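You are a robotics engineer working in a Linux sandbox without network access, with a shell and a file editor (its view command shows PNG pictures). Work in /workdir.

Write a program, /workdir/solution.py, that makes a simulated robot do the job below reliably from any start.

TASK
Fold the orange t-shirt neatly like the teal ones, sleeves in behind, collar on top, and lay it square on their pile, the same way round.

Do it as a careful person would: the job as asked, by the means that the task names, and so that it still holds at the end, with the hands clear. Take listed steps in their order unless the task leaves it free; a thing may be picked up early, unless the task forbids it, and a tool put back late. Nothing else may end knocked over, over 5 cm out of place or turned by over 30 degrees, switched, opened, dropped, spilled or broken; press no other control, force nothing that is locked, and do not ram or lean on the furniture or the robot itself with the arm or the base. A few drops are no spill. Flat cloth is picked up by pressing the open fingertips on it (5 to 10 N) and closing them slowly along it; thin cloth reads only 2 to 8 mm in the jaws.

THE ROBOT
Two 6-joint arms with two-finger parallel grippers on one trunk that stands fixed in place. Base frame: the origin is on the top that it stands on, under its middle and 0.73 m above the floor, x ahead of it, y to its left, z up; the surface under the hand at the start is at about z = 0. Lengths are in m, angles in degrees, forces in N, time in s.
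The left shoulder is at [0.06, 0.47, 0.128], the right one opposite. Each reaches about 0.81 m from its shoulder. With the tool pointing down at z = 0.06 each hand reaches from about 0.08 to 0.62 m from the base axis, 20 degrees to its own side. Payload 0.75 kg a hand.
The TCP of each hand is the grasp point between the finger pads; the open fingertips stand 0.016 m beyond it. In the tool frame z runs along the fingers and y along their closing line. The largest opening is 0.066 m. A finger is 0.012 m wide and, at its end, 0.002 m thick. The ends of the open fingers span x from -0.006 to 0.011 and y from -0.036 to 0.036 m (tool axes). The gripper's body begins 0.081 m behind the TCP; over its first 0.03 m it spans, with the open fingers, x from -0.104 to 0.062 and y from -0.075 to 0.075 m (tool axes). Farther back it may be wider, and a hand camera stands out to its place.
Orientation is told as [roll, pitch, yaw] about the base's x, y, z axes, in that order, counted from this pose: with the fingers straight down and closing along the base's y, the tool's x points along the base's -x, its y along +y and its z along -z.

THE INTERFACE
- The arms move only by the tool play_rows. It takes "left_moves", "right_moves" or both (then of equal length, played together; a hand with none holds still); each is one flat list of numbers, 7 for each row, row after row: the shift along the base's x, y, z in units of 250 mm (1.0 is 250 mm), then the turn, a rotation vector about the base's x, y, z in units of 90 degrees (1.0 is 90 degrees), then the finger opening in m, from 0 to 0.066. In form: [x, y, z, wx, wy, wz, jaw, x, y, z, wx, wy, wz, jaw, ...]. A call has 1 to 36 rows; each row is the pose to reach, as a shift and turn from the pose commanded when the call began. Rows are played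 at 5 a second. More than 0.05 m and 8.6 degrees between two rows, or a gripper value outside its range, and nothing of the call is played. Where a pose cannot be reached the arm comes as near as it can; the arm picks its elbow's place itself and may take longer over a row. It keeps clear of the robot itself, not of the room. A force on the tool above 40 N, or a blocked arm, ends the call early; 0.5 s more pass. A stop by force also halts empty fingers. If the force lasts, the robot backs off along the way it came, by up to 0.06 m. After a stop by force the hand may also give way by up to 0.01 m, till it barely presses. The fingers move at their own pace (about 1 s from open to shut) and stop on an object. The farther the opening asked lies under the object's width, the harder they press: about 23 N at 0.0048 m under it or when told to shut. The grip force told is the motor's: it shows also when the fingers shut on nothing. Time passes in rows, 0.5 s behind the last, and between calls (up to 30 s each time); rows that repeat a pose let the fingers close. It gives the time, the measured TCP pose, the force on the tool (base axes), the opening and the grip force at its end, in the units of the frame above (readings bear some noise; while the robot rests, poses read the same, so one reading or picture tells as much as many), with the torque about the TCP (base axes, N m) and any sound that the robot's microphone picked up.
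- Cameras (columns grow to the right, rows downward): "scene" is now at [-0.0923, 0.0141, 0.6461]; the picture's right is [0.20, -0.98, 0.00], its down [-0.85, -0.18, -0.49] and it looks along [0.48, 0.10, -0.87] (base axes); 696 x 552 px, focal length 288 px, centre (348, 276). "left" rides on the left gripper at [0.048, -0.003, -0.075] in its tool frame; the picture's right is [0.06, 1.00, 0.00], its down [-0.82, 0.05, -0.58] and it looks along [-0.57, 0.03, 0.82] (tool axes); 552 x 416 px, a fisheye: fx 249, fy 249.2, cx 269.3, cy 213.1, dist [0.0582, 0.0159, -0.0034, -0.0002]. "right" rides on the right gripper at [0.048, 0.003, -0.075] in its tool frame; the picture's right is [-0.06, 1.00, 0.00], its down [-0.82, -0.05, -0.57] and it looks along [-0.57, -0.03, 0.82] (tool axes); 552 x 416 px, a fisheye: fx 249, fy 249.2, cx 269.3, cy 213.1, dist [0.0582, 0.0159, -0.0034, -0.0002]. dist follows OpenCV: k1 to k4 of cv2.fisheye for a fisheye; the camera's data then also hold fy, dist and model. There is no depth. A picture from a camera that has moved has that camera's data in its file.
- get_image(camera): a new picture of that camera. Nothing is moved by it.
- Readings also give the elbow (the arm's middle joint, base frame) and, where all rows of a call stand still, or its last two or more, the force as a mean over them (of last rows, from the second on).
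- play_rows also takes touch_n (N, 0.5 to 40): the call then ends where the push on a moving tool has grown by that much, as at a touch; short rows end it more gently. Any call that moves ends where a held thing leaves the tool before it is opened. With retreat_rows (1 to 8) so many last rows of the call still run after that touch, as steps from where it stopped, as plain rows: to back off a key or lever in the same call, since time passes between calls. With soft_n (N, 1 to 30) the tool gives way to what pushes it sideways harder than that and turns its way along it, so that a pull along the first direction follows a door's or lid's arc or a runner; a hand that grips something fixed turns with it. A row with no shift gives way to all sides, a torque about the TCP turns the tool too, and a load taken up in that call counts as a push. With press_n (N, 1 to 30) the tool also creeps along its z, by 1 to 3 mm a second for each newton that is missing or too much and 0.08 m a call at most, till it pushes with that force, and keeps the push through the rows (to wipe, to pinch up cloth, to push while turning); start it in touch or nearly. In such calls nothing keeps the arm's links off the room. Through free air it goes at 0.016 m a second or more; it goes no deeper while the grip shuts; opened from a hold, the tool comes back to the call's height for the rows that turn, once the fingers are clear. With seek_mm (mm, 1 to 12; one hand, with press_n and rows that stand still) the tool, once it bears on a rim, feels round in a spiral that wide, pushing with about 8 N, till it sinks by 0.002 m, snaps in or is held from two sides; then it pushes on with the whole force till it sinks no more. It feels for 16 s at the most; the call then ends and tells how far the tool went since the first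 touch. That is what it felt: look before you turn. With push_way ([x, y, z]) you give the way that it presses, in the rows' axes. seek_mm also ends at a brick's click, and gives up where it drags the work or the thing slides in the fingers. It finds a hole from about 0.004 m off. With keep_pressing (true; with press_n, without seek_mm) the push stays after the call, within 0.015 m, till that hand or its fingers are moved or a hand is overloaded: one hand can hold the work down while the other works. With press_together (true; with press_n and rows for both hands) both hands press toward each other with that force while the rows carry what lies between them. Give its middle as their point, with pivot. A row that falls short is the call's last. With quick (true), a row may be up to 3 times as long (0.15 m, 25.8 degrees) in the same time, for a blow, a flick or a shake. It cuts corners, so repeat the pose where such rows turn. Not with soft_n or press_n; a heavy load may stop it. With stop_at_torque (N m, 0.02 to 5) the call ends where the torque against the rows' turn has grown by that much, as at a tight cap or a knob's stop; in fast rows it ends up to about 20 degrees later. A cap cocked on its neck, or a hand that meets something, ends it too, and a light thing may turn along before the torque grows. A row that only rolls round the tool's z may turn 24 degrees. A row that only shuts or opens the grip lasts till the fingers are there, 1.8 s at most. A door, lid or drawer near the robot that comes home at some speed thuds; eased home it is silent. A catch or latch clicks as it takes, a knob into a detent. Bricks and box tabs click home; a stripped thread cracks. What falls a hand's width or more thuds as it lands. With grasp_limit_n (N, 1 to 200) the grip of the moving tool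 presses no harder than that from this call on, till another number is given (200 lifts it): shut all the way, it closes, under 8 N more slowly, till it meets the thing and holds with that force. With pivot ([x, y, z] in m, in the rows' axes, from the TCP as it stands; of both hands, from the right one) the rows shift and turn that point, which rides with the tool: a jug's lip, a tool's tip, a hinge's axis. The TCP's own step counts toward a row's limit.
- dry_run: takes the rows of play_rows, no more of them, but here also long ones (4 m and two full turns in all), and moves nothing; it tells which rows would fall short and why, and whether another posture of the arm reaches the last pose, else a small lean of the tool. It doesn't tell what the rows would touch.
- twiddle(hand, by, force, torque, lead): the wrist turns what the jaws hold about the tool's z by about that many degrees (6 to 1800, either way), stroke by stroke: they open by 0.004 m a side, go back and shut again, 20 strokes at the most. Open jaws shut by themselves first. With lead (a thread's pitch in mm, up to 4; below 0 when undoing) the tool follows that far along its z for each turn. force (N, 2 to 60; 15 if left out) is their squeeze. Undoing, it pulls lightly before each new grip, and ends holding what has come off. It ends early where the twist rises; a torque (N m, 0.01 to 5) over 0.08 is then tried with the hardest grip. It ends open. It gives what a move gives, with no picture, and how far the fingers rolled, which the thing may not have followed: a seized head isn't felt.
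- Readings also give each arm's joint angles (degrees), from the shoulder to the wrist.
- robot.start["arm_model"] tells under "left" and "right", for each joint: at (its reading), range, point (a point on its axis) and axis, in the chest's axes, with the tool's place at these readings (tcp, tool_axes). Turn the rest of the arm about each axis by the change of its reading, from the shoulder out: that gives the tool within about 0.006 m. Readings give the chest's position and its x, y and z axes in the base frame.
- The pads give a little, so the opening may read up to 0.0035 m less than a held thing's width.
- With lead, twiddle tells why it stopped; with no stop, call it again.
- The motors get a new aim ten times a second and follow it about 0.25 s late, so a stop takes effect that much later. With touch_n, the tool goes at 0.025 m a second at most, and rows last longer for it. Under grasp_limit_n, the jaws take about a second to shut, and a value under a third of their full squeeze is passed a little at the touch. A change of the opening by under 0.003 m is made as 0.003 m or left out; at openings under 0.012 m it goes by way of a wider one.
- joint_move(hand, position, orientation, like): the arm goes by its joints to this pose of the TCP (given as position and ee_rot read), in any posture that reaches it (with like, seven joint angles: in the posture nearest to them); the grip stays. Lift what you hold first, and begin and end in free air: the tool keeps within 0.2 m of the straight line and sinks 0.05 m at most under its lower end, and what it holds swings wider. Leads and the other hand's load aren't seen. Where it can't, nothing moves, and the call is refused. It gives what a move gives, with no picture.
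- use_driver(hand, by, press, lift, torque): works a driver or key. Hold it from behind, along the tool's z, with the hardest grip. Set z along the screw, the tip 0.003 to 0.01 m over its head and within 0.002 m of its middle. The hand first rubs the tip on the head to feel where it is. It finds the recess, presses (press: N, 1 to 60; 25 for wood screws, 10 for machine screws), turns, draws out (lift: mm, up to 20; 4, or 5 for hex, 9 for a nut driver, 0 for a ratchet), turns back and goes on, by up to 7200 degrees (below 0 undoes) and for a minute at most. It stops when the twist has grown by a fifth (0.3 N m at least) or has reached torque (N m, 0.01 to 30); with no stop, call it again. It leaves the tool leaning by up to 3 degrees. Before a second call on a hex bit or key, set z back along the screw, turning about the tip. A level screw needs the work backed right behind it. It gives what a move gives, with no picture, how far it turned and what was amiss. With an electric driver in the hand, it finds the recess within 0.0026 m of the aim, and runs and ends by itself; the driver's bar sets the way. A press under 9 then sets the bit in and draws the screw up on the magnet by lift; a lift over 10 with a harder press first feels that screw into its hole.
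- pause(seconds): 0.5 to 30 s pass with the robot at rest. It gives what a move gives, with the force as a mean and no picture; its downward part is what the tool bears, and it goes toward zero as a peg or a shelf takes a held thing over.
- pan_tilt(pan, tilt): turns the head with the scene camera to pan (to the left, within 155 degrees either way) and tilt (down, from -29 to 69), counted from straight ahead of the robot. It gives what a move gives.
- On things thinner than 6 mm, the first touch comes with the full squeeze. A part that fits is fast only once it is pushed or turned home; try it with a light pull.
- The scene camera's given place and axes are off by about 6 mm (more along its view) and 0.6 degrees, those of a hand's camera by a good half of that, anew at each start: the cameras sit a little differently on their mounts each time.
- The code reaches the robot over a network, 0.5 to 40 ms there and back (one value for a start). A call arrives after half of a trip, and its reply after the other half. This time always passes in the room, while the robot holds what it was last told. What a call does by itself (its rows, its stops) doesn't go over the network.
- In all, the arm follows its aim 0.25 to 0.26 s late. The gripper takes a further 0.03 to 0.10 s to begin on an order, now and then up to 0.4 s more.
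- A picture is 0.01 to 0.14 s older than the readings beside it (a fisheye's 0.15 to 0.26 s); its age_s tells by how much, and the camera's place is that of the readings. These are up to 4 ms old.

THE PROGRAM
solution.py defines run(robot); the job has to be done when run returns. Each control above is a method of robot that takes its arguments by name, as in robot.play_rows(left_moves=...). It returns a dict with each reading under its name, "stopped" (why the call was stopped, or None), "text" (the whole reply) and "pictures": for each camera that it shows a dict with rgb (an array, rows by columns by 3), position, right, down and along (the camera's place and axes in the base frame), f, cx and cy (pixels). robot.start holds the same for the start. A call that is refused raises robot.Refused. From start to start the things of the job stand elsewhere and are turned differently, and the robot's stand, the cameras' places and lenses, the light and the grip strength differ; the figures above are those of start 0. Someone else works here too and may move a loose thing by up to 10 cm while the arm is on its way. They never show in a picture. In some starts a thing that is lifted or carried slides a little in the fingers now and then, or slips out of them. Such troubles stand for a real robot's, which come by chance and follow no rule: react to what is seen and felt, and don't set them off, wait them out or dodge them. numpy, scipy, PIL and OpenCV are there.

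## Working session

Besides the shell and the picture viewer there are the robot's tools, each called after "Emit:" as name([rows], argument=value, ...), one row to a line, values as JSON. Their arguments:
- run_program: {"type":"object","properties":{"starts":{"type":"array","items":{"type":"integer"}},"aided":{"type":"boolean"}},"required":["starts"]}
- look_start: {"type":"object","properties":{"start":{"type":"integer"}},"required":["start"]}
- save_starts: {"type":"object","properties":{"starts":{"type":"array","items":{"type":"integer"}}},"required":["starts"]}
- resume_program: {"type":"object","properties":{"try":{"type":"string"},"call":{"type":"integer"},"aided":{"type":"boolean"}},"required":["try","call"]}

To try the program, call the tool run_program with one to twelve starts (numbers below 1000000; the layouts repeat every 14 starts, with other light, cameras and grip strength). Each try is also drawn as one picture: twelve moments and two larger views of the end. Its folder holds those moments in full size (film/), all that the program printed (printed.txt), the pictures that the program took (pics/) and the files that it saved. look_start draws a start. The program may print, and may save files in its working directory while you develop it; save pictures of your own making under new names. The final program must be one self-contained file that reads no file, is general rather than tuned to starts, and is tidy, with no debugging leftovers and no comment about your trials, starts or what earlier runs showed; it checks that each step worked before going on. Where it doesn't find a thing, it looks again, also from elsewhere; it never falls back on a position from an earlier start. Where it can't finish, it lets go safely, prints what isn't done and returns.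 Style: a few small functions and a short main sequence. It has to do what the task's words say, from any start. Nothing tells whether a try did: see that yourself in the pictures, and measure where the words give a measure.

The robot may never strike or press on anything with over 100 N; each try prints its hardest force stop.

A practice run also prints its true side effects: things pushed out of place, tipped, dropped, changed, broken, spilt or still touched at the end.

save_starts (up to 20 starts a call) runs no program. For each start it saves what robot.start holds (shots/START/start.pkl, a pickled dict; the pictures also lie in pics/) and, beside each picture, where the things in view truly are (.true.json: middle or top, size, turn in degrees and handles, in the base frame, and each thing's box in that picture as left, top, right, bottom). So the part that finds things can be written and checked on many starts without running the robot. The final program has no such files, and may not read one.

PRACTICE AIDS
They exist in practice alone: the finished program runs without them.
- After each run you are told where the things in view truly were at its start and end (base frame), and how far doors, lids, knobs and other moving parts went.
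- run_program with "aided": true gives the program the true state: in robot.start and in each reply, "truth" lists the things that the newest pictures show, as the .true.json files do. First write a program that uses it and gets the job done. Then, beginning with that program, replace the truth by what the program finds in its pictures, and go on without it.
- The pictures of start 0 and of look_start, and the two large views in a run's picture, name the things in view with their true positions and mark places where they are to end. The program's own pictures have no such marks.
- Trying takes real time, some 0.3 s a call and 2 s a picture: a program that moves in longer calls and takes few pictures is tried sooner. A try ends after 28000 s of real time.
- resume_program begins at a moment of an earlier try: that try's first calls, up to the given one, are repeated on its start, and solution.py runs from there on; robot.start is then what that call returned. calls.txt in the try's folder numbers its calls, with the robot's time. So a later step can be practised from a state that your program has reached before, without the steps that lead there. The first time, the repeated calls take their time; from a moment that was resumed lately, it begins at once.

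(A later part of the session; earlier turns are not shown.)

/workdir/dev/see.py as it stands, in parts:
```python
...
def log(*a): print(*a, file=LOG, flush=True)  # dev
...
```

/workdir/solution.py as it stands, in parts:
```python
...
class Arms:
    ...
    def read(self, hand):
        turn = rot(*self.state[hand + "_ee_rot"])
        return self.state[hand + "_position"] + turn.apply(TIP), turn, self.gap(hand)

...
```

```bash
cd /workdir && cat dev/see.py
```

```text
"""Folds the orange t-shirt and lays it on the teal pile.

Both sides and then the lower half are folded in behind, so the collar stays on top. Only one
arm reaches the pile, so the pile is slid in between the arms, loaded, and slid back to its place.
"""
from collections import namedtuple
from types import SimpleNamespace

import cv2
import numpy as np
from scipy.interpolate import CubicHermiteSpline
from scipy.optimize import least_squares
from scipy.spatial import cKDTree
from scipy.spatial.transform import Rotation as Rot

Thing = namedtuple("Thing", "colour low high")
Sight = namedtuple("Sight", "thing picture points frame length width")

FLAT = Thing("orange", 0.002, 0.005)
STRIP = Thing("orange", 0.002, 0.01)
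PACKET = Thing("orange", 0.004, 0.025)
LAID = Thing("orange", 0.046, 0.066)
PILE = Thing("teal", 0.02, 0.036)
PILE_TOP = 0.042
HALF_NECK = 0.055
CELL = 0.002
FINGERTIP_ROW = 145
HANDS = ("left", "right")
SIDE = {"left": 1, "right": -1}
SHOULDER = {h: np.array([0.06, 0.47 * s, 0.128]) for h, s in SIDE.items()}
TIP = np.array([0, 0, -0.016])
VIEWS = ((14, 60), (35, 55), (-10, 55))
LOG = open('log.txt', 'w')  # dev
def log(*a): print(*a, file=LOG, flush=True)  # dev
def mm(x): return np.round(np.array(x) * 1e3).astype(int).tolist()  # dev


class Trouble(Exception):
    """A step of the job did not go as planned."""


# ---------------------------------------------------------------- geometry

def rot(roll, pitch, yaw):
    return Rot.from_euler("xyz", [roll, pitch, yaw], degrees=True)


def wrap(angle):
    return (angle + 180) % 360 - 180


class Frame:
    """A place and a heading on the table; u runs along the heading, v to its left."""

    def __init__(self, origin, yaw):
        self.origin, self.yaw = np.array(origin, float), yaw
        self.axes = rot(0, 0, yaw).as_matrix()[:2, :2]

    def point(self, u, v, z=0.0):
        return np.r_[self.origin + self.axes @ [u, v], z]

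    def local(self, points):
        return (np.asarray(points)[..., :2] - self.origin) @ self.axes

    def moved(self, u, v, turn=0.0):
        return Frame(self.point(u, v)[:2], wrap(self.yaw + turn))

    def offset(self, other):
        """The u, v and turn that lead from this frame to the other."""
        return np.r_[self.local(other.origin), wrap(other.yaw - self.yaw)]


def route(a, b, count):
    """Frames on a smooth curve from a to b that always runs along their v axis."""
    span = np.linalg.norm(b.origin - a.origin) * np.sign(a.offset(b)[1])
    if abs(span) < 0.08:
        b = a.moved(0, a.offset(b)[1])
    curve = CubicHermiteSpline([0, 1], [a.origin, b.origin], [span * a.axes[:, 1], span * b.axes[:, 1]])
    return [Frame(curve(t), np.degrees(np.arctan2(*(curve(t, 1) / span * [-1, 1]))))
            for t in np.linspace(0, 1, count)]


def area(points):
    return cv2.contourArea(points.astype("f4")) if len(points) > 2 else 0.0


def edge_heading(points, near):
    """Heading of the straight edges of an outline, the one of the four nearest to `near`."""
    d = np.roll(points, 12, 0) - np.roll(points, -12, 0)
    angle = np.degrees(np.arctan2(d[:, 1], d[:, 0]))
    best = np.degrees(np.angle(np.exp(4j * np.radians(angle)).sum())) / 4
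    for width in (15, 8, 8, 5):
        off = (angle - best + 45) % 90 - 45
        best += np.average(off, weights=np.exp(-(off / width) ** 2))
    return wrap(near + (best - near + 45) % 90 - 45)


def sides(uv, u0, u1):
    """The right and the left edge of an outline between two stations along its length."""
    rows = [uv[np.abs(uv[:, 0] - u) < 2 * CELL, 1] for u in np.linspace(u0, u1, 9)]
    return np.median([(r.min(), r.max()) for r in rows if len(r)], 0)


def box(points, near):
    """Frame, length and width of a roughly rectangular outline."""
    frame = Frame(points.mean(0), edge_heading(points, near))
    uv = frame.local(points)
    u0, u1 = np.percentile(uv[:, 0], [1, 99])
    v0, v1 = sides(uv, 0.8 * u0 + 0.2 * u1, 0.2 * u0 + 0.8 * u1)
    return frame.moved((u0 + u1) / 2, (v0 + v1) / 2), u1 - u0, v1 - v0


def midline(sight):
    """The frame midway between the sides of a folded shirt, however its ends lie."""
    uv = sight.frame.local(sight.points)
    rear, front = sides(uv, -0.075, -0.035).mean(), sides(uv, 0.025, 0.065).mean()
    return sight.frame.moved(0, (rear + front) / 2, np.degrees((front - rear) / 0.1))


def notch(points, frame):
    """Depth of the neck's hollow in the middle of the outline's front end."""
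    uv = frame.local(points)
    tips = [uv[np.abs(uv[:, 1] - v) < 0.02, 0].max(initial=0) for v in (-HALF_NECK, HALF_NECK)]
    return min(np.mean(tips), min(tips) + 0.02) - uv[np.abs(uv[:, 1]) < 0.015, 0].max(initial=0)


def collar_ahead(sight):
    """Above zero where the collar is at the front end of what was seen, below where at the rear."""
    return notch(sight.points, sight.frame) - notch(sight.points, sight.frame.moved(0, 0, 180))


# ---------------------------------------------------------------- pictures

def colour_mask(pic, colour):
    """Pixels that are clearly more orange, or more teal, than the grey surroundings."""
    rgb = cv2.GaussianBlur(pic["rgb"].astype("f4"), (0, 0), 0.8)
    r, g, b = np.moveaxis(rgb, -1, 0)
    score = (r - b) / (r + 25) if colour == "orange" else (g - r) / (g + 12)
    grey = (rgb.min(-1) > 0.65 * rgb.max(-1)) & (g > 70) & (g < 240)
    cast = max(0.0, np.median(score[grey])) if grey.any() else 0.0
    mask = score > 0.17 + cast
    return mask & (r > g - 5) if colour == "orange" else mask & (b > r) & (g > 0.75 * b)


def top_view(pic, image, corner, size, cell):
    """Resamples a camera's image onto a level grid that begins at the corner."""
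    d = np.dstack([*np.indices(size) * cell, np.zeros(size)]) + corner - pic["position"]
    right, down, depth = d @ pic["right"], d @ pic["down"], np.maximum(d @ pic["along"], 0.01)
    if pic.get("model") == "fisheye":
        radius = np.hypot(right, down) + 1e-9
        angle = np.arctan2(radius, depth)
        depth = radius / (angle * np.polyval([*pic["dist"][::-1], 1], angle ** 2))
    col, row = pic["cx"] + pic["f"] * right / depth, pic["cy"] + pic["f"] * down / depth
    return cv2.remap(image.astype("f4"), col.astype("f4"), row.astype("f4"), cv2.INTER_LINEAR)


def outline(pic, thing):
    """Outline of the thing on the table, as seen from above."""
    mask, corner = colour_mask(pic, thing.colour), [-0.12, -0.55]
    views = [top_view(pic, mask, [*corner, z], (370, 635), CELL) for z in (thing.low, thing.high)]
    solid = cv2.morphologyEx((np.minimum(*views) > 0.5).astype("u1"), cv2.MORPH_OPEN, np.ones((3, 3)))
    contours, _ = cv2.findContours(solid, cv2.RETR_EXTERNAL, cv2.CHAIN_APPROX_NONE)
    return max(contours, key=cv2.contourArea)[:, 0, ::-1] * CELL + corner if contours else np.zeros((0, 2))


def edge_rays(pic, colour):
    """Sight lines of a hand camera to the thing's edge, where no finger hides it."""
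    mask = colour_mask(pic, colour)
    if not mask.any():
        return np.zeros((0, 3))
    light, (row, col) = cv2.GaussianBlur(pic["rgb"].max(-1), (0, 0), 1), np.indices(mask.shape)
    between_tips = (np.abs(col - pic["cx"]) < 50) & (row < pic["cy"])
    fingers = (light < 0.45 * np.percentile(light[mask], 70)) & (row > FINGERTIP_ROW) & ~between_tips
    rim = np.hypot(col - pic["cx"], row - pic["cy"]) > 1.12 * pic["f"]
    hidden = np.pad((fingers | rim)[2:-2, 2:-2], 2, constant_values=True)
    solid = cv2.morphologyEx((mask & ~hidden).astype("u1"), cv2.MORPH_OPEN, np.ones((5, 5)))
    solid = cv2.morphologyEx(solid, cv2.MORPH_CLOSE, np.ones((19, 19))) & ~hidden
    contours, _ = cv2.findContours(solid, cv2.RETR_EXTERNAL, cv2.CHAIN_APPROX_NONE)
    col, row = np.vstack([np.zeros((0, 2), int)] + [c[::3, 0] for c in contours if cv2.contourArea(c) > 1500]).T
    free = cv2.dilate(hidden.astype("u1"), np.ones((13, 13)))[row, col] == 0
    x, y = (col[free] - pic["cx"]) / pic["f"], (row[free] - pic["cy"]) / pic["fy"]
    radius = angle = np.hypot(x, y) + 1e-9
    for _ in range(8):
        angle = radius / np.polyval([*pic["dist"][::-1], 1], angle ** 2)
    local = np.c_[x / radius * np.sin(angle), y / radius * np.sin(angle), np.cos(angle)]
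    rays = local @ np.array([pic["right"], pic["down"], pic["along"]])
    return rays[rays[:, 2] < -0.25]


def landing(eye, rays, z):
    """Where the sight lines meet the height z."""
    return (eye + rays * (z - eye[2]) / np.minimum(rays[:, 2:], -0.01))[:, :2]


def match_view(pic, tip, sight):
    """Fits a hand's picture to the outline: the fingertips' offset from their reading, and the fitted picture."""
    rays, tree = edge_rays(pic, sight.thing.colour), cKDTree(sight.points)
    if len(rays) < 25:
        return None

    def eye(q):
        return tip + q[:3] + Rot.from_rotvec(q[3:]).apply(pic["position"] - tip)

    def misses(q):
        edge = landing(eye(q), Rot.from_rotvec(q[3:]).apply(rays), (sight.thing.low + sight.thing.high) / 2)
        return tree.query(edge)[0] * -rays[:, 2]

    def cost(q, scale):
        fit = np.sqrt(np.log1p((misses(q) / scale) ** 2) * 40 / len(rays))
        return np.r_[fit, q[:2] / 0.012, q[2] / 0.005, q[3:] / 0.05]

    q = np.zeros(6)
    for scale in (0.02, 0.006, 0.002):
        q = least_squares(cost, q, x_scale=[0.01] * 3 + [0.05] * 3, args=(scale,), max_nfev=25).x
    log('  align', 'hand', np.round(q[:3]*1e3,1), np.round(np.degrees(q[3:]),1), np.round(np.percentile(misses(q), [50, 75])*1e3,1), len(rays))  # dev
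    if np.median(misses(q)) > 0.005 or np.hypot(*q[:2]) > 0.045:
        return None
    axes = {axis: Rot.from_rotvec(q[3:]).apply(pic[axis]) for axis in ("right", "down", "along")}
    return q[:2], {**pic, **axes, "position": eye(q)}


def collar_tip(pic, frame, v):
    """Where across the frame a hand's picture shows the collar's tip that is expected at v."""
    uv = frame.local(landing(pic["position"], edge_rays(pic, "orange"), 0.002))
    uv = uv[(np.abs(uv[:, 1] - v) < 0.035) & (uv[:, 0] > 0.3)]
    if len(uv) < 5:
        return v
    return np.average(uv[:, 1], weights=np.exp((uv[:, 0] - uv[:, 0].max()) / 0.002))


def ink(pic, middle, reach):
    """Darkness of the print around a point of the cloth, in cells of 1 mm, and the cloth's brightness."""
    red = top_view(pic, pic["rgb"][..., 0], middle - np.r_[reach, 0] / 1000, np.multiply(reach, 2), 0.001)
    red = cv2.GaussianBlur(red, (0, 0), 1.2)
    cloth = cv2.morphologyEx(red, cv2.MORPH_CLOSE, np.ones((15, 15)))
    return 1 - red / (cloth + 1), cloth


def print_shift(scene, pic, middle):
    """How far the print lies in the scene picture from where a hand's picture places it."""
    patch, cloth = ink(pic, middle, (40, 35))
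    free = cv2.erode((cloth > 0.6 * np.percentile(cloth, 80)).astype("u1"), np.ones((5, 5)))
    match = cv2.matchTemplate(ink(scene, middle, (60, 45))[0], patch, cv2.TM_CCOEFF_NORMED, mask=free)
    match = np.nan_to_num(match, posinf=0)
    shift = np.subtract(np.unravel_index(match.argmax(), match.shape), (20, 10)) / 1000
    log('  print', mm(shift), round(float(match.max()), 2))  # dev
    return shift if match.max() > 0.35 else np.zeros(2)
```

```bash
cd /workdir && ls runs | tail -5 && ls runs/035* | head -30 && cat dev/inject.py && for s in 131 132 135 137; do echo "=== $s"; f=$(ls -d runs/035*/*$s* 2>/dev/null | head -1); echo $f; grep -E "^see|TROUBLE|!!|inject" $f/log.txt | cut -c1-170; done
```

```text
035_start138
035_start139
035_start141
035_start142
035_start144
runs/035_start131:
calls.txt
film
film.png
log.txt
pics
printed.txt
solution.py

runs/035_start132:
calls.txt
film
film.png
log.txt
pics
printed.txt
solution.py

runs/035_start133:
calls.txt
film
film.png
log.txt
pics
printed.txt
solution.py

runs/035_start134:
calls.txt
film


def run(robot):
    """Test of the recovery from a slip, begun at a pinch."""
    arms = Arms(robot)
    arms.view = VIEWS[0]
    job = SimpleNamespace(pile=Frame(PILE_AT[:2], PILE_AT[2]), heading=30, home=None, laid=None, length=0.211, width=0.172, body=0.331)
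    arms.aim = {h: (p, r, 0) for h, (p, r, _) in arms.aim.items()}
    here = dict(arms.aim)
    try:
        arms.carry(lifted(here, 0.04), lifted(here, 0.075), step=0.025)
        print("no slip")
    except Trouble as t:
        print("slip:", t)
        arms.picture("scene")
    arms.let_go()
    achieve(arms, job, lay_on_pile)
    report(job)
=== 131

=== 132

=== 135

=== 137
grep: /log.txt: No such file or directory
grep: /log.txt: No such file or directory
grep: /log.txt: No such file or directory
grep: /log.txt: No such file or directory
```

```bash
cd /workdir && diff <(python3 - <<'E'
print(''.join(open(f'/workdir/dev/{n}.py').read() for n in ('see','arms','steps')),end='')
E
) solution.py; for s in 131 132 135 137; do echo "=== $s"; grep -E "^see|TROUBLE|!!|inject" runs/035_start$s/log.txt | cut -c1-170; done
```

```text
699a700,727
> 
> 
> PLAN={'[-0.0924, -0.0058, 0.6449]': ('fold_side', 0, 4, 'right'), '[-0.0846, -0.0093, 0.6535]': ('fold_side', 0, 7, 'left'), '[-0.1004, 0.0127, 0.6389]': ('fold_side', 1, 14, 'left'), '[-0.0925, 0.0047, 0.6447]': ('fold_half', 0, 3, 'left'), '[-0.0927, 0.004, 0.6444]': ('fold_half', 0, 9, 'right'), '[-0.0916, -0.0075, 0.6457]': ('fold_half', 0, 19, 'left'), '[-0.0899, -0.0147, 0.6485]': ('lay_on_pile', 1, 2, 'left'), '[-0.0957, -0.0118, 0.6426]': ('lay_on_pile', 1, 6, 'right'), '[-0.0954, -0.0141, 0.6433]': ('lay_on_pile', 1, 9, 'left')}
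> class Slippery:
>     def __init__(s, robot):
>         s.r=robot; s.start=robot.start; s.Refused=robot.Refused; s.count=0; s.arms=None
>         s.plan=PLAN.get(str([round(float(x),4) for x in robot.start['pictures']['scene']['position']])); print('plan',s.plan)
>     def get_image(s,**k): return s.r.get_image(**k)
>     def pan_tilt(s,**k): return s.r.pan_tilt(**k)
>     def play_rows(s,**k):
>         import sys,traceback
>         names=[f.name for f in traceback.extract_stack()]
>         if s.plan and s.plan[0] in names and 'pinch' not in names and len(k)==2 and all(m[6]==0 for m in k.values()):
>             s.count+=1
>             if s.count==s.plan[1]+1:
>                 _,_,row,hand=s.plan; s.plan=None
>                 M={h:np.array(k[h+'_moves']).reshape(-1,7) for h in HANDS}; log('INJECT',row,'of',len(M[hand]))
>                 M={h:np.vstack([m[:row]]+[m[row-1:row]]*3) for h,m in M.items()}; M[hand][row-1:,6]=0.025
>                 st=s.r.play_rows(**{h+'_moves':m.ravel().tolist() for h,m in M.items()})
>                 arms=sys._getframe(1).f_locals['self']; part=sys._getframe(1).f_locals['part']; fix={}
>                 for h in HANDS:
>                     p,r,_=part[h][row-1]; r2=rot(*st[h+'_ee_rot'])
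>                     fix[h+'_moves']=[*map(float,(st[h+'_position']-(p-r.apply(TIP)))/0.25),*map(float,(r2*r.inv()).as_rotvec()/(np.pi/2)),float(M[h][-1,6])]
>                 s.r.play_rows(**fix)
>                 return {**st,'stopped':'injected: the held thing left the tool'}
>         return s.r.play_rows(**k)
> plain=run
> def run(robot): plain(Slippery(robot))
=== 131
see home teal 1.2 [319, 377] 11.1 [207, 177] fill 0.931 collar -8
see side orange 1.2 [269, -3] 1.8 [437, 327] fill 1.064 collar 10
   !! 13.3 injected: the held thing left the tool []
TROUBLE fold_side injected: the held thing left the tool
see side orange 20.3 [276, -22] 0.1 [424, 248] fill 1.067 collar -14
see side orange 42.1 [289, -3] 4.4 [427, 258] fill 1.01 collar -14
see side orange 59.6 [291, 21] 6.8 [423, 253] fill 1.029 collar -12
see sidedone orange 77.5 [286, 50] 5.0 [427, 245] fill 1.008 collar -11
see side orange 77.5 [286, 50] 5.1 [427, 245] fill 1.009 collar -11
   !! 88.1 out of reach ['right hand out of reach, approached as far as the arm can: row 9 (row 9: the arm would meet the other arm; short by 0.02 m and 6.0 degrees)', 't
   !! 90.0 None ['the right wrist leant on something, up to 12 N']
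TROUBLE fold_side out of reach
   !! 94.5 None ['the right wrist leant on something, up to 12 N']
see side orange 94.5 [280, 89] 6.2 [419, 170] fill 0.981 collar 10
see side orange 129.2 [272, 63] 6.7 [413, 219] fill 0.953 collar 5
   !! 142.9 None ['the right wrist leant on something, up to 10 N']
see sidedone orange 148.4 [274, 59] 8.6 [424, 181] fill 0.967 collar -4
see strip orange 148.4 [271, 59] 8.5 [420, 180] fill 0.959 collar -4
see halfdone orange 178.1 [212, 53] 15.3 [216, 240] fill 0.809 collar -10
see packet orange 178.1 [202, 51] 104.6 [256, 191] fill 0.802 collar -4
see packet orange 190.2 [123, -155] 38.8 [254, 195] fill 0.806 collar -1
see push teal 190.2 [319, 377] 11.5 [206, 179] fill 0.927 collar -8
see push teal 204.0 [340, 72] 7.9 [209, 321] fill 0.895 collar -10
see work teal 215.0 [358, 1] 8.3 [211, 300] fill 0.891 collar -4
see packet orange 215.0 [124, -155] 38.0 [255, 194] fill 0.81 collar -2
   !! 223.1 out of reach ["right hand out of reach, approached as far as the arm can: row 8 (row 8: the arm would meet the robot's body; short by 0.016 m and 4.0 degrees)
TROUBLE turn_packet out of reach
see packet orange 226.6 [83, -97] -139.1 [261, 153] fill 0.903 collar -12
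   !! 237.8 out of reach ["right hand out of reach, approached as far as the arm can: row 23 (row 23: the arm would meet the robot's body; short by 0.011 m and 4.0 degree
TROUBLE turn_packet out of reach
see packet orange 241.6 [97, -77] -126.9 [210, 163] fill 0.849 collar -25
   !! 247.0 stopped in row 6 (right hand): the force on the tool passed its limit at 44 N (the readings are from after the stop); the commanded pose is now the measured o
TROUBLE turn_packet stopped in row 6 (right hand): the force on the tool passed its limit at 44 N (the readings are from after the stop); the commanded pose is now the me
see packet orange 250.3 [97, -73] -130.5 [212, 164] fill 0.86 collar -19
   !! 259.9 out of reach ["right hand out of reach, approached as far as the arm can: row 22 (row 22: the arm would meet the robot's body; short by 0.003 m and 1.0 degree
TROUBLE turn_packet out of reach
see packet orange 263.6 [94, -78] -118.9 [237, 156] fill 0.878 collar 3
   !! 273.8 out of reach ["right hand out of reach, approached as far as the arm can: row 22 (row 22: the arm would meet the robot's body; short by 0.012 m and 4.0 degree
TROUBLE turn_packet out of reach
see back teal 277.4 [358, 1] 8.3 [211, 298] fill 0.898 collar -5
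see mid teal 290.8 [354, 168] -0.9 [216, 321] fill 0.868 collar -13
see end teal 304.4 [319, 386] 10.3 [216, 308] fill 0.875 collar -14
=== 132
see home teal 1.4 [307, 421] 14.4 [208, 178] fill 0.933 collar -4
see side orange 1.4 [293, 1] 2.3 [444, 331] fill 1.06 collar 11
   !! 13.6 injected: the held thing left the tool []
TROUBLE fold_side injected: the held thing left the tool
see side orange 21.4 [267, -46] -6.7 [426, 233] fill 0.935 collar -2
TROUBLE fold_side the fingers did not get hold of the cloth
see sidedone orange 46.2 [267, -37] -4.9 [427, 221] fill 1.01 collar -6
see side orange 46.2 [268, -36] -4.8 [427, 221] fill 1.01 collar -5
see sidedone orange 64.6 [276, -18] -0.9 [439, 176] fill 0.991 collar -22
see strip orange 64.6 [273, -18] -0.8 [433, 176] fill 0.982 collar -21
see halfdone orange 102.3 [215, -13] 4.3 [206, 219] fill 0.812 collar 8
see packet orange 102.3 [208, -13] 94.9 [226, 172] fill 0.874 collar -2
see packet orange 112.8 [127, -149] 29.8 [226, 180] fill 0.876 collar -1
see push teal 112.8 [307, 421] 15.0 [210, 178] fill 0.931 collar -3
see work teal 126.5 [393, 25] 33.2 [211, 182] fill 0.933 collar -3
see packet orange 126.5 [127, -149] 29.6 [225, 180] fill 0.877 collar -1
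see staged orange 126.5 [127, -149] 29.6 [226, 180] fill 0.878 collar -1
see held orange 157.5 [337, 34] 5.1 [329, 170] fill 0.845 collar -9
see held orange 159.2 [360, 42] 1.1 [353, 172] fill 0.811 collar -86
see laid orange 167.8 [348, 51] -2.5 [321, 175] fill 0.831 collar -46
see back orange 172.2 [348, 51] -2.7 [320, 174] fill 0.838 collar -46
see mid orange 184.3 [329, 216] 5.0 [306, 161] fill 0.874 collar -23
see end orange 197.6 [266, 441] 39.5 [308, 89] fill 0.893 collar -56
=== 135
see home teal 1.6 [304, 383] -6.0 [208, 179] fill 0.951 collar -6
see side orange 1.6 [274, 0] 2.3 [443, 333] fill 1.06 collar 10
see sidedone orange 20.5 [277, 2] 2.8 [437, 240] fill 1.032 collar -10
see side orange 20.5 [277, 2] 2.8 [437, 240] fill 1.032 collar -10
see sidedone orange 38.3 [276, -1] 4.0 [433, 165] fill 0.97 collar 9
see strip orange 38.3 [274, 0] 4.1 [428, 163] fill 0.975 collar 8
   !! 51.6 injected: the held thing left the tool []
TROUBLE fold_half injected: the held thing left the tool
see halfdone orange 60.5 [362, 22] 9.7 [223, 176] fill 0.913 collar 6
see packet orange 60.5 [355, 23] -170.9 [210, 172] fill 0.913 collar -5
see packet orange 77.8 [131, -153] 26.0 [269, 161] fill 0.857 collar -13
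see push teal 77.8 [304, 384] -6.1 [208, 180] fill 0.947 collar -6
see work teal 91.8 [403, 9] 33.5 [212, 181] fill 0.936 collar -4
see packet orange 91.8 [131, -152] 26.1 [269, 161] fill 0.854 collar -13
see staged orange 91.8 [131, -152] 26.1 [269, 161] fill 0.854 collar -13
TROUBLE lay_on_pile the fingers did not get hold of the cloth
see staged orange 121.3 [136, -148] 30.0 [271, 162] fill 0.869 collar -19
TROUBLE lay_on_pile the fingers did not get hold of the cloth
see staged orange 150.6 [148, -139] 33.2 [274, 162] fill 0.849 collar -20
TROUBLE lay_on_pile the fingers did not get hold of the cloth
see staged orange 181.6 [156, -127] 31.9 [264, 165] fill 0.866 collar -13
see held orange 209.5 [284, -20] 22.2 [409, 151] fill 0.949 collar -16
see held orange 211.2 [319, -3] 21.5 [421, 157] fill 0.921 collar -16
TROUBLE lay_on_pile the right hand cannot reach [0.58 0.09 0.07]
see staged orange 217.9 [339, -6] 21.7 [431, 170] fill 0.925 collar -8
TROUBLE lay_on_pile the fingers did not get hold of the cloth
TROUBLE return_pile no teal shirt is to be seen
TROUBLE return_pile no teal shirt is to be seen
TROUBLE return_pile no teal shirt is to be seen
TROUBLE return_pile no teal shirt is to be seen
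TROUBLE return_pile no teal shirt is to be seen
=== 137
see home teal 1.1 [374, 429] -17.3 [212, 187] fill 0.943 collar -6
see side orange 1.1 [291, -3] 2.2 [455, 338] fill 1.061 collar 11
see sidedone orange 20.1 [290, 0] 2.0 [451, 246] fill 1.025 collar -15
see side orange 20.1 [290, 0] 2.0 [452, 246] fill 1.026 collar -16
see sidedone orange 37.4 [289, -3] 1.2 [448, 177] fill 0.966 collar 13
see strip orange 37.4 [286, -3] 1.2 [442, 175] fill 0.972 collar 12
see halfdone orange 57.0 [223, -5] 1.1 [218, 184] fill 0.917 collar 16
see packet orange 57.0 [217, -4] -178.4 [207, 177] fill 0.934 collar -15
see packet orange 74.4 [118, -152] 34.0 [221, 180] fill 0.926 collar -12
see push teal 74.4 [374, 429] -17.0 [212, 187] fill 0.943 collar -6
see work teal 88.7 [370, -29] 23.6 [215, 184] fill 0.942 collar -5
see packet orange 88.7 [117, -152] 33.8 [221, 180] fill 0.923 collar -12
see packet orange 97.4 [96, -155] 22.6 [224, 178] fill 0.931 collar -11
see staged orange 97.4 [96, -155] 22.8 [225, 179] fill 0.927 collar -11
   !! 111.4 injected: the held thing left the tool []
TROUBLE lay_on_pile injected: the held thing left the tool
see staged orange 117.8 [185, -138] 25.9 [221, 180] fill 0.936 collar -9
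TROUBLE lay_on_pile the fingers did not get hold of the cloth
see staged orange 152.4 [187, -144] 34.7 [218, 181] fill 0.927 collar -12
TROUBLE lay_on_pile the fingers did not get hold of the cloth
see staged orange 184.3 [185, -139] 31.2 [215, 180] fill 0.93 collar -9
TROUBLE lay_on_pile the fingers did not get hold of the cloth
see staged orange 222.3 [144, -105] 4.3 [216, 190] fill 0.903 collar -7
TROUBLE lay_on_pile the fingers did not get hold of the cloth
see back teal 257.7 [353, -134] -29.3 [247, 199] fill 0.87 collar 13
see mid teal 270.8 [308, 158] 29.0 [263, 190] fill 0.892 collar -7
see end teal 284.9 [380, 441] -18.8 [255, 195] fill 0.883 collar -8
```

View /workdir/runs/035_start131/film.png

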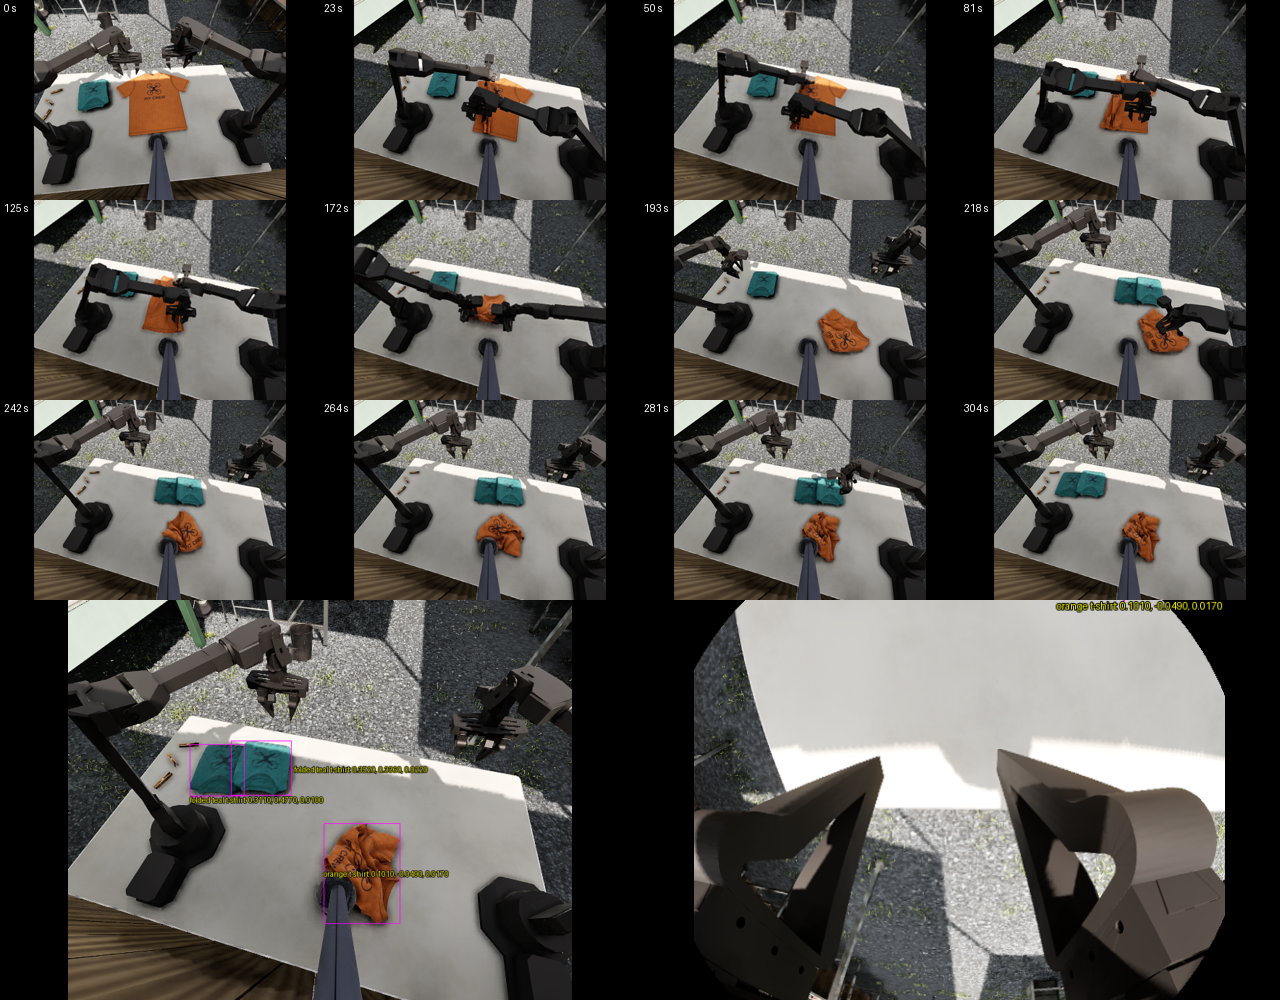

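```bash
cd /workdir && grep -E "^(low|pushed|press)" runs/035_start131/log.txt | cut -c1-170 | tail -42; grep -E "!!" runs/035_start131/log.txt | head -3; echo; for d in runs/033_* runs/035_*; do echo -n "$d "; grep -E "^low" $d/log.txt | sed -E 's/.* (l|r) tip=\[[^,]*,[^,]*, ([-0-9]*)\] aim=\[[^,]*,[^,]*, ([-0-9]*)\].*F=\[[^,]*,[^,]*, ([-0-9.]*)\].*/\1 \2 \3 F\4 |/' | tr '\n' ' '; echo; done
```

```text
press t=107.1 r tip=[429, 5, 11] aim=[436, 1, -7] rot=[1.5, -35.6, 5.0] F=[-0.6, 1.3, 3.3] gap=0.0479 gf=0.0
press t=107.8 r tip=[430, 6, 7] aim=[436, 1, -15] rot=[2.0, -35.9, 4.6] F=[0.0, 1.1, 5.3] gap=0.0479 gf=0.0
press t=108.5 r tip=[432, 8, 6] aim=[436, 1, -22] rot=[2.5, -36.5, 4.4] F=[-1.3, -1.9, 8.6] gap=0.0476 gf=0.1
press t=109.3 r tip=[433, 9, 6] aim=[436, 1, -26] rot=[3.1, -36.8, 4.0] F=[-0.7, 0.5, 10.8] gap=0.0476 gf=0.0
press t=115.1 r tip=[436, 5, 10] aim=[443, 2, -7] rot=[1.7, -35.6, 4.7] F=[0.1, -0.5, 3.1] gap=0.0479 gf=0.3
press t=115.8 r tip=[437, 6, 8] aim=[443, 2, -15] rot=[2.1, -36.0, 4.4] F=[-0.4, -0.6, 6.3] gap=0.0476 gf=0.0
press t=116.6 r tip=[439, 7, 7] aim=[443, 2, -21] rot=[2.6, -36.5, 4.1] F=[-3.1, -3.1, 9.5] gap=0.0476 gf=0.1
press t=134.6 r tip=[414, 35, 12] aim=[419, 31, -7] rot=[1.7, -35.7, 5.0] F=[1.4, 1.7, 3.9] gap=0.0479 gf=0.1
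press t=134.6 l tip=[136, 6, 15] aim=[129, 1, -7] rot=[-2.9, 13.4, 6.1] F=[1.2, -2.1, 3.1] gap=0.0476 gf=0.1
press t=135.3 r tip=[415, 37, 9] aim=[419, 31, -15] rot=[2.1, -36.1, 4.9] F=[-0.3, 1.1, 6.1] gap=0.0479 gf=0.1
press t=135.3 l tip=[136, 5, 8] aim=[129, 1, -15] rot=[-3.0, 13.4, 6.0] F=[0.3, -2.9, 3.3] gap=0.0476 gf=0.0
press t=136.1 r tip=[416, 38, 8] aim=[419, 31, -22] rot=[2.4, -36.6, 4.8] F=[0.6, 1.0, 10.8] gap=0.0479 gf=0.0
press t=136.1 l tip=[136, 3, 5] aim=[129, 1, -23] rot=[-3.6, 13.5, 6.1] F=[1.4, -0.9, 12.4] gap=0.0479 gf=0.6
press t=155.0 l tip=[276, 116, 21] aim=[270, 111, -2] rot=[-4.0, -34.3, -80.3] F=[0.7, -0.4, 3.6] gap=0.0484 gf=0.0
press t=155.0 r tip=[276, 17, 18] aim=[281, 13, -2] rot=[2.4, -33.9, 98.1] F=[1.1, 0.5, 3.8] gap=0.0496 gf=0.1
press t=155.7 l tip=[276, 117, 13] aim=[270, 111, -10] rot=[-4.0, -34.3, -80.5] F=[1.8, -1.6, 3.3] gap=0.0484 gf=0.1
press t=155.7 r tip=[276, 19, 17] aim=[281, 13, -10] rot=[2.0, -34.5, 98.4] F=[-1.2, -1.4, 8.6] gap=0.0493 gf=0.1
press t=157.0 l tip=[277, 115, 10] aim=[270, 111, -18] rot=[-3.3, -34.9, -81.1] F=[0.9, -0.3, 10.7] gap=0.0476 gf=0.0
press t=157.0 r tip=[277, 19, 17] aim=[281, 13, -14] rot=[1.8, -34.9, 98.5] F=[0.2, -1.3, 12.6] gap=0.0493 gf=0.0
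press t=162.8 l tip=[278, 110, 22] aim=[271, 105, -2] rot=[-4.1, -34.1, -80.5] F=[1.6, -0.6, 3.4] gap=0.0501 gf=0.0
press t=163.6 l tip=[278, 110, 13] aim=[271, 105, -10] rot=[-4.1, -34.1, -80.5] F=[1.3, -0.7, 2.9] gap=0.0501 gf=0.1
press t=164.3 l tip=[279, 108, 10] aim=[271, 105, -18] rot=[-3.6, -34.8, -80.9] F=[0.7, 0.9, 9.1] gap=0.0501 gf=0.0
press t=182.8 r tip=[200, 48, 20] aim=[205, 44, 0] rot=[1.7, -1.0, 44.7] F=[0.4, 1.0, 4.0] gap=0.0644 gf=0.0
press t=183.6 r tip=[201, 49, 16] aim=[205, 44, -8] rot=[1.8, -1.3, 44.6] F=[0.4, 1.9, 6.9] gap=0.0644 gf=0.0
press t=184.3 r tip=[201, 49, 14] aim=[205, 44, -14] rot=[2.0, -1.5, 44.6] F=[1.3, 4.3, 17.1] gap=0.0644 gf=0.5
low t=195.0 l tip=[305, 525, 23] aim=[300, 519, 0] rot=[-3.6, -8.9, -77.7] F=[1.9, 0.2, 3.0] gap=0.0647 gf=0.0
pushed t=201.1 l tip=[349, 103, 25] aim=[344, 92, 5] rot=[-3.5, -9.0, -58.9] F=[-5.7, 8.5, 2.9] gap=0.0647 gf=0.2
low t=208.6 l tip=[325, 212, 25] aim=[319, 206, 0] rot=[-3.5, -9.3, -80.7] F=[-0.1, 1.0, 8.9] gap=0.0644 gf=0.1
pushed t=212.1 l tip=[339, 84, 25] aim=[337, 77, 5] rot=[-3.7, -8.5, -58.6] F=[-8.1, 8.0, 4.4] gap=0.0647 gf=0.1
press t=219.5 r tip=[120, -161, 23] aim=[125, -165, 0] rot=[1.9, -0.9, 37.8] F=[0.3, 1.4, 3.6] gap=0.0655 gf=0.1
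press t=220.2 r tip=[120, -160, 16] aim=[125, -165, -8] rot=[2.1, -1.1, 37.9] F=[1.6, 0.4, 7.9] gap=0.0655 gf=0.0
press t=221.0 r tip=[121, -158, 14] aim=[125, -165, -13] rot=[2.4, -1.4, 38.1] F=[0.6, -0.9, 13.4] gap=0.0652 gf=0.1
press t=231.1 r tip=[75, -93, 12] aim=[79, -100, 0] rot=[0.7, 1.6, -44.1] F=[1.2, -3.7, 37.0] gap=0.0641 gf=1.2
press t=231.9 r tip=[75, -93, 12] aim=[79, -100, 6] rot=[0.6, 1.5, -44.2] F=[0.4, -5.0, 27.9] gap=0.0638 gf=0.9
press t=232.7 r tip=[75, -94, 12] aim=[79, -100, 12] rot=[0.3, 1.2, -44.7] F=[-0.1, -1.4, 15.3] gap=0.0633 gf=0.0
press t=254.9 r tip=[90, -68, 16] aim=[91, -72, 0] rot=[0.9, 0.8, -44.8] F=[1.0, 0.1, 13.8] gap=0.0641 gf=0.8
press t=268.1 r tip=[86, -63, 11] aim=[92, -70, 0] rot=[1.5, 1.4, -44.2] F=[-1.1, -2.2, 23.0] gap=0.0658 gf=0.1
press t=268.9 r tip=[86, -64, 11] aim=[92, -70, 6] rot=[1.4, 1.3, -44.2] F=[-0.9, -1.6, 17.5] gap=0.0658 gf=0.1
low t=282.6 r tip=[390, -123, 21] aim=[396, -130, 0] rot=[-1.9, -8.5, 99.7] F=[-5.3, -6.3, 36.9] gap=0.0661 gf=0.0
pushed t=286.5 r tip=[372, 69, 26] aim=[368, 74, 6] rot=[-3.4, -11.0, 95.1] F=[-5.6, -18.9, 22.6] gap=0.0658 gf=0.1
low t=295.6 l tip=[380, 48, 19] aim=[378, 47, 0] rot=[-1.0, -8.5, 88.8] F=[4.8, -4.6, 21.4] gap=0.0661 gf=0.5
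pushed t=299.9 l tip=[365, 288, 19] aim=[362, 298, 5] rot=[-1.2, -7.4, 102.2] F=[7.6, -10.8, 18.3] gap=0.0655 gf=0.1
   !! 13.3 injected: the held thing left the tool []
   !! 88.1 out of reach ['right hand out of reach, approached as far as the arm can: row 9 (row 9: the arm would meet the other arm; short by 0.02 m and 6.0 degrees)', 'the right wrist leant on something, up to 12 N']
   !! 90.0 None ['the right wrist leant on something, up to 12 N']

runs/033_start131 l 10 0 F3.6 | r 10 0 F15.5 | l 8 0 F2.3 | 
runs/033_start132 l 9 0 F3.8 | r 6 0 F3.0 | l 6 2 F2.4 | 
runs/033_start133 l 10 0 F3.4 | r 6 0 F10.1 | l 5 0 F2.8 | 
runs/033_start134 l 12 0 F3.5 | r 7 0 F3.8 | l 8 0 F3.0 | 
runs/033_start135 l 7 0 F2.2 | r 5 0 F6.0 | l 8 0 F11.4 | 
runs/033_start136 l 10 0 F3.0 | r 7 0 F2.5 | l 5 0 F1.5 | 
runs/033_start137 l 9 0 F2.2 | r 9 0 F10.8 | l 2 0 F0.8 | 
runs/033_start138 l 10 0 F3.1 | r 9 0 F13.2 | l 7 0 F3.1 | 
runs/033_start139 l 8 0 F3.2 | r 8 0 F9.2 | l 7 0 F9.4 | 
runs/033_start141 l 12 0 F4.1 | r 7 0 F7.4 | l 10 0 F14.6 | 
runs/033_start142 l 11 0 F2.9 | r 8 0 F2.6 | l 3 0 F2.5 | 
runs/033_start144 l 13 0 F3.7 | r 6 0 F13.0 | l 9 0 F2.3 | 
runs/035_start131 l 23 0 F3.0 | l 25 0 F8.9 | r 21 0 F36.9 | l 19 0 F21.4 | 
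runs/035_start132 l 11 0 F3.5 | r 8 0 F2.7 | l 23 0 F24.7 | 
runs/035_start133 l 9 0 F3.5 | r 6 0 F11.3 | l 3 0 F1.1 | 
runs/035_start134 l 12 0 F3.0 | r 7 0 F6.5 | l 8 1 F2.8 | 
runs/035_start135 l 9 0 F2.8 | 
runs/035_start136 l 10 0 F3.8 | r 7 0 F2.2 | l 7 0 F2.4 | 
runs/035_start137 l 10 0 F2.3 | r 8 0 F3.3 | l 6 0 F1.6 | 
runs/035_start138 l 11 0 F2.6 | r 9 0 F12.1 | l 6 0 F3.1 | 
runs/035_start139 l 9 0 F3.2 | r 8 0 F9.7 | l 7 0 F2.7 | 
runs/035_start141 l 12 0 F3.2 | r 7 0 F4.7 | l 10 1 F4.9 | 
runs/035_start142 l 10 0 F2.8 | r 7 0 F2.7 | l 2 0 F1.4 | 
runs/035_start144 l 14 0 F3.2 | r 6 0 F6.9 | l 8 0 F2.5 | 
```

```bash
cd /workdir && grep -h "out of reach" runs/0*/log.txt | cut -c1-420 | sort | uniq | head -20; grep -l "out of reach" runs/0*/log.txt | tr '\n' ' '; grep -n -A6 "t=88.1\|t=84\|t=90.0" runs/035_start131/log.txt | cut -c1-250 | head -30
```

```text
   !! 115.8 out of reach ['left hand out of reach, approached as far as the arm can: row 15 (row 15: joint 6 at its end (1 is at the shoulder); short by 0.004 m and 2.0 degrees)']
   !! 223.1 out of reach ["right hand out of reach, approached as far as the arm can: row 8 (row 8: the arm would meet the robot's body; short by 0.016 m and 4.0 degrees)"]
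   !! 237.8 out of reach ["right hand out of reach, approached as far as the arm can: row 23 (row 23: the arm would meet the robot's body; short by 0.011 m and 4.0 degrees)"]
   !! 259.9 out of reach ["right hand out of reach, approached as far as the arm can: row 22 (row 22: the arm would meet the robot's body; short by 0.003 m and 1.0 degrees)"]
   !! 273.8 out of reach ["right hand out of reach, approached as far as the arm can: row 22 (row 22: the arm would meet the robot's body; short by 0.012 m and 4.0 degrees)"]
   !! 80.8 out of reach ["left hand out of reach, approached as far as the arm can: row 3 (row 3: the arm would meet the robot's body; short by 0.008 m and 0.0 degrees)"]
   !! 88.1 out of reach ['right hand out of reach, approached as far as the arm can: row 9 (row 9: the arm would meet the other arm; short by 0.02 m and 6.0 degrees)', 'the right wrist leant on something, up to 12 N']
   !! None ['left hand out of reach, approached as far as the arm can: row 1 (row 1: joint 6 at its end (1 is at the shoulder); short by 0.01 m and 1.0 degrees)']
   !! None ['left hand out of reach, approached as far as the arm can: row 11 (row 11: joint 6 at its end (1 is at the shoulder); short by 0.025 m and 2.0 degrees)']
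   !! None ['left hand out of reach, approached as far as the arm can: row 3 (row 3: joint 6 at its end (1 is at the shoulder); short by 0.013 m and 1.0 degrees)']
   !! None ['left hand out of reach, approached as far as the arm can: row 8 (row 8: joint 6 at its end (1 is at the shoulder); short by 0.011 m and 1.0 degrees)']
   !! None ['left hand out of reach, approached as far as the arm can: row 9 (row 9: joint 6 at its end (1 is at the shoulder); short by 0.01 m and 0.0 degrees)']
TROUBLE fold_side out of reach
TROUBLE out of reach
TROUBLE turn_packet out of reach
runs/007_start6/log.txt runs/007_start7/log.txt runs/007_start9/log.txt runs/012_start2/log.txt runs/012_start4/log.txt runs/035_start131/log.txt 
```

```bash
cd /workdir && head -c 1500 runs/035_start131/calls.txt; echo; grep -n "88\.\|90\.0\|94\.5" runs/035_start131/calls.txt | cut -c1-300; cat runs/035_start131/printed.txt | cut -c1-300 | head -20
```

```text
1 1.2 s play_rows
2 2.4 s pan_tilt
3 2.4 s get_image
4 2.5 s get_image
5 2.6 s get_image
6 5.6 s play_rows
7 5.7 s get_image
8 5.8 s get_image
9 5.9 s get_image
10 8.3 s play_rows
11 9.0 s play_rows
12 11.3 s play_rows
13 13.3 s play_rows
14 14.0 s play_rows
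15 15.2 s play_rows
16 16.7 s play_rows
17 20.3 s play_rows
18 20.4 s get_image
19 23.5 s play_rows
20 23.5 s get_image
21 23.6 s get_image
22 23.7 s get_image
23 26.3 s play_rows
24 27.6 s play_rows
25 28.8 s play_rows
26 31.6 s play_rows
27 36.2 s play_rows
28 38.2 s play_rows
29 42.1 s play_rows
30 42.1 s get_image
31 44.9 s play_rows
32 44.9 s get_image
33 45.0 s get_image
34 45.2 s get_image
35 47.6 s play_rows
36 50.0 s play_rows
37 54.5 s play_rows
38 56.5 s play_rows
39 59.6 s play_rows
40 59.6 s get_image
41 62.6 s play_rows
42 62.6 s get_image
43 62.7 s get_image
44 62.9 s get_image
45 65.5 s play_rows
46 67.8 s play_rows
47 72.3 s play_rows
48 74.3 s play_rows
49 77.5 s play_rows
50 77.5 s get_image
51 77.6 s get_image
52 80.6 s play_rows
53 80.6 s get_image
54 80.7 s get_image
55 80.8 s get_image
56 82.7 s play_rows
57 83.4 s play_rows
58 85.8 s play_rows
59 88.1 s play_rows
60 90.0 s play_rows
61 91.6 s play_rows
62 94.5 s play_rows
63 94.5 s get_image
64 97.5 s play_rows
65 97.5 s get_image
66 97.6 s get_image
67 97.8 s get_image
68 100.0 s play_rows
69 100.8 s play_rows
70 101.5 s play_rows
71 103.8 s play_rows
72 105.2 s play_rows
73 107.1 s play_rows
74 107.8 s play_rows
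75 108.5 s play_rows
76 109.3 s pl
59:59 88.1 s play_rows
60:60 90.0 s play_rows
62:62 94.5 s play_rows
63:63 94.5 s get_image
plan ('fold_side', 0, 4, 'right')
trouble fold_side injected: the held thing left the tool
trouble fold_side out of reach
trouble turn_packet out of reach
trouble turn_packet out of reach
trouble turn_packet stopped in row 6 (right hand): the force on the tool passed its limit at 44 N (the readings are from after the stop); the commanded pose is now the measured one
trouble turn_packet out of reach
trouble turn_packet out of reach
Not done: Turn the folded shirt the way round that the pile lies (out of reach)
Not done: the shirt is not on the pile
```

```bash
cd /workdir && python3 - <<'E'
import glob,re,numpy as np
rows=[]
for d in sorted(glob.glob('runs/0*')):
    n=int(d.split('/')[1][:3])
    if n<18: continue
    try: L=open(d+'/log.txt').read().splitlines()
    except: continue
    home=[l for l in L if l.startswith('see home')]
    pk=[i for i,l in enumerate(L) if l.startswith('see push')]
    if not home or not pk: continue
    p=[l for l in L[:pk[0]] if l.startswith('see packet')]
    if not p: continue
    def sz(l):
        m=re.search(r'\] [-0-9.]+ \[(\d+), (\d+)\] fill ([0-9.]+)',l); return [float(x) for x in m.groups()]
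    h=sz(home[-1]); q=sz(p[-1])
    rows.append((d[5:],q[0]-h[0],q[1]-h[1],q[2]))
a=np.array([r[1:] for r in rows if not r[0].startswith('035')])
print(len(a)); print(np.percentile(a,[0,2,10,50,90,98,100],axis=0).round(3))
for r in rows:
    if r[0].startswith('035') or r[3]<0.89 or abs(r[1])>28 or abs(r[2])>18: print(r)
E
```

```text
53
[[  4.    -25.      0.893]
 [  8.04  -15.      0.9  ]
 [  9.    -13.      0.912]
 [ 14.     -4.      0.925]
 [ 19.      5.4     0.939]
 [ 21.96   10.92    0.949]
 [ 26.     13.      0.951]]
('020_start98', 11.0, -25.0, 0.937)
('035_start131', 47.0, 18.0, 0.806)
('035_start132', 18.0, 2.0, 0.876)
('035_start133', 23.0, -14.0, 0.909)
('035_start134', 24.0, -2.0, 0.93)
('035_start135', 61.0, -18.0, 0.857)
('035_start136', -6.0, -1.0, 0.934)
('035_start137', 9.0, -7.0, 0.926)
('035_start138', 4.0, -7.0, 0.92)
('035_start139', 4.0, 1.0, 0.931)
('035_start141', 20.0, 0.0, 0.923)
('035_start142', 20.0, 12.0, 0.903)
('035_start144', 12.0, 11.0, 0.927)
```

```bash
cd /workdir && python3 - <<'E'
import glob,re,numpy as np
def sz(l):
    m=re.search(r'\] [-0-9.]+ \[(\d+), (\d+)\] fill ([0-9.]+)',l); return [float(x) for x in m.groups()]
for tag in ('see halfdone','see packet','see staged','see strip'):
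    rows=[]
    for d in sorted(glob.glob('runs/0*')):
        n=int(d.split('/')[1][:3])
        if n<16: continue
        try: L=open(d+'/log.txt').read().splitlines()
        except: continue
        home=[l for l in L if l.startswith('see home')]
        if not home: continue
        h=sz(home[-1])
        for l in L:
            if l.startswith(tag):
                q=sz(l); rows.append((d[5:],q[0]-h[0],q[1]-h[1],q[2]))
    a=np.array([r[1:] for r in rows if not r[0].startswith('035')])
    print(tag,len(a)); print(np.percentile(a,[0,2,10,50,90,98,100],axis=0).round(3))
    if tag!='see strip':
      for r in rows:
        if r[3]<0.885 or abs(r[1]-10)>24 or abs(r[2])>22: print('  ',r)
E
```

```text
see halfdone 53
[[  3.    -13.      0.89 ]
 [  4.04   -8.      0.893]
 [  6.2    -4.6     0.903]
 [ 10.      1.      0.918]
 [ 17.     11.8     0.929]
 [ 19.     15.92    0.935]
 [ 22.     18.      0.94 ]]
   ('035_start131', 9.0, 63.0, 0.809)
   ('035_start132', -2.0, 41.0, 0.812)
   ('035_start133', 11.0, -3.0, 0.846)
see packet 217
[[ -8.    -25.      0.893]
 [ -4.68  -20.04    0.895]
 [ -0.4   -13.      0.911]
 [ 12.     -4.      0.924]
 [ 22.4     6.4     0.943]
 [ 32.68   11.      0.952]
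 [ 40.     14.      0.965]]
   ('016_start67', 39.0, -17.0, 0.951)
   ('016_start71', 40.0, -17.0, 0.965)
   ('016_start73', 40.0, -3.0, 0.926)
   ('018_start81', 37.0, -6.0, 0.935)
   ('020_start98', 11.0, -25.0, 0.937)
   ('020_start98', 9.0, -25.0, 0.943)
   ('035_start131', 49.0, 14.0, 0.802)
   ('035_start131', 47.0, 18.0, 0.806)
   ('035_start131', 48.0, 17.0, 0.81)
   ('035_start131', 54.0, -24.0, 0.903)
   ('035_start131', 3.0, -14.0, 0.849)
   ('035_start131', 5.0, -13.0, 0.86)
   ('035_start131', 30.0, -21.0, 0.878)
   ('035_start132', 18.0, -6.0, 0.874)
   ('035_start132', 18.0, 2.0, 0.876)
   ('035_start132', 17.0, 2.0, 0.877)
   ('035_start133', 0.0, -11.0, 0.868)
   ('035_start135', 61.0, -18.0, 0.857)
   ('035_start135', 61.0, -18.0, 0.854)
   ('035_start136', -17.0, 0.0, 0.91)
see staged 69
[[  4.    -25.      0.893]
 [  5.72  -20.2     0.898]
 [  9.    -14.      0.912]
 [ 15.     -5.      0.926]
 [ 23.8     6.      0.943]
 [ 39.64   10.28    0.951]
 [ 40.     13.      0.965]]
   ('016_start67', 39.0, -17.0, 0.95)
   ('016_start71', 40.0, -17.0, 0.965)
   ('016_start73', 40.0, -3.0, 0.926)
   ('018_start81', 37.0, -7.0, 0.941)
   ('020_start98', 11.0, -25.0, 0.937)
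   ('035_start132', 18.0, 2.0, 0.878)
   ('035_start135', 61.0, -18.0, 0.854)
   ('035_start135', 63.0, -17.0, 0.869)
   ('035_start135', 66.0, -17.0, 0.849)
   ('035_start135', 56.0, -14.0, 0.866)
   ('035_start135', 223.0, -9.0, 0.925)
see strip 65
[[210.    -28.      0.939]
 [212.28  -24.6     0.946]
 [215.    -19.      0.957]
 [220.    -14.      0.971]
 [225.     -7.4     0.984]
 [228.88   -2.12    0.986]
 [231.      4.      0.997]]
```

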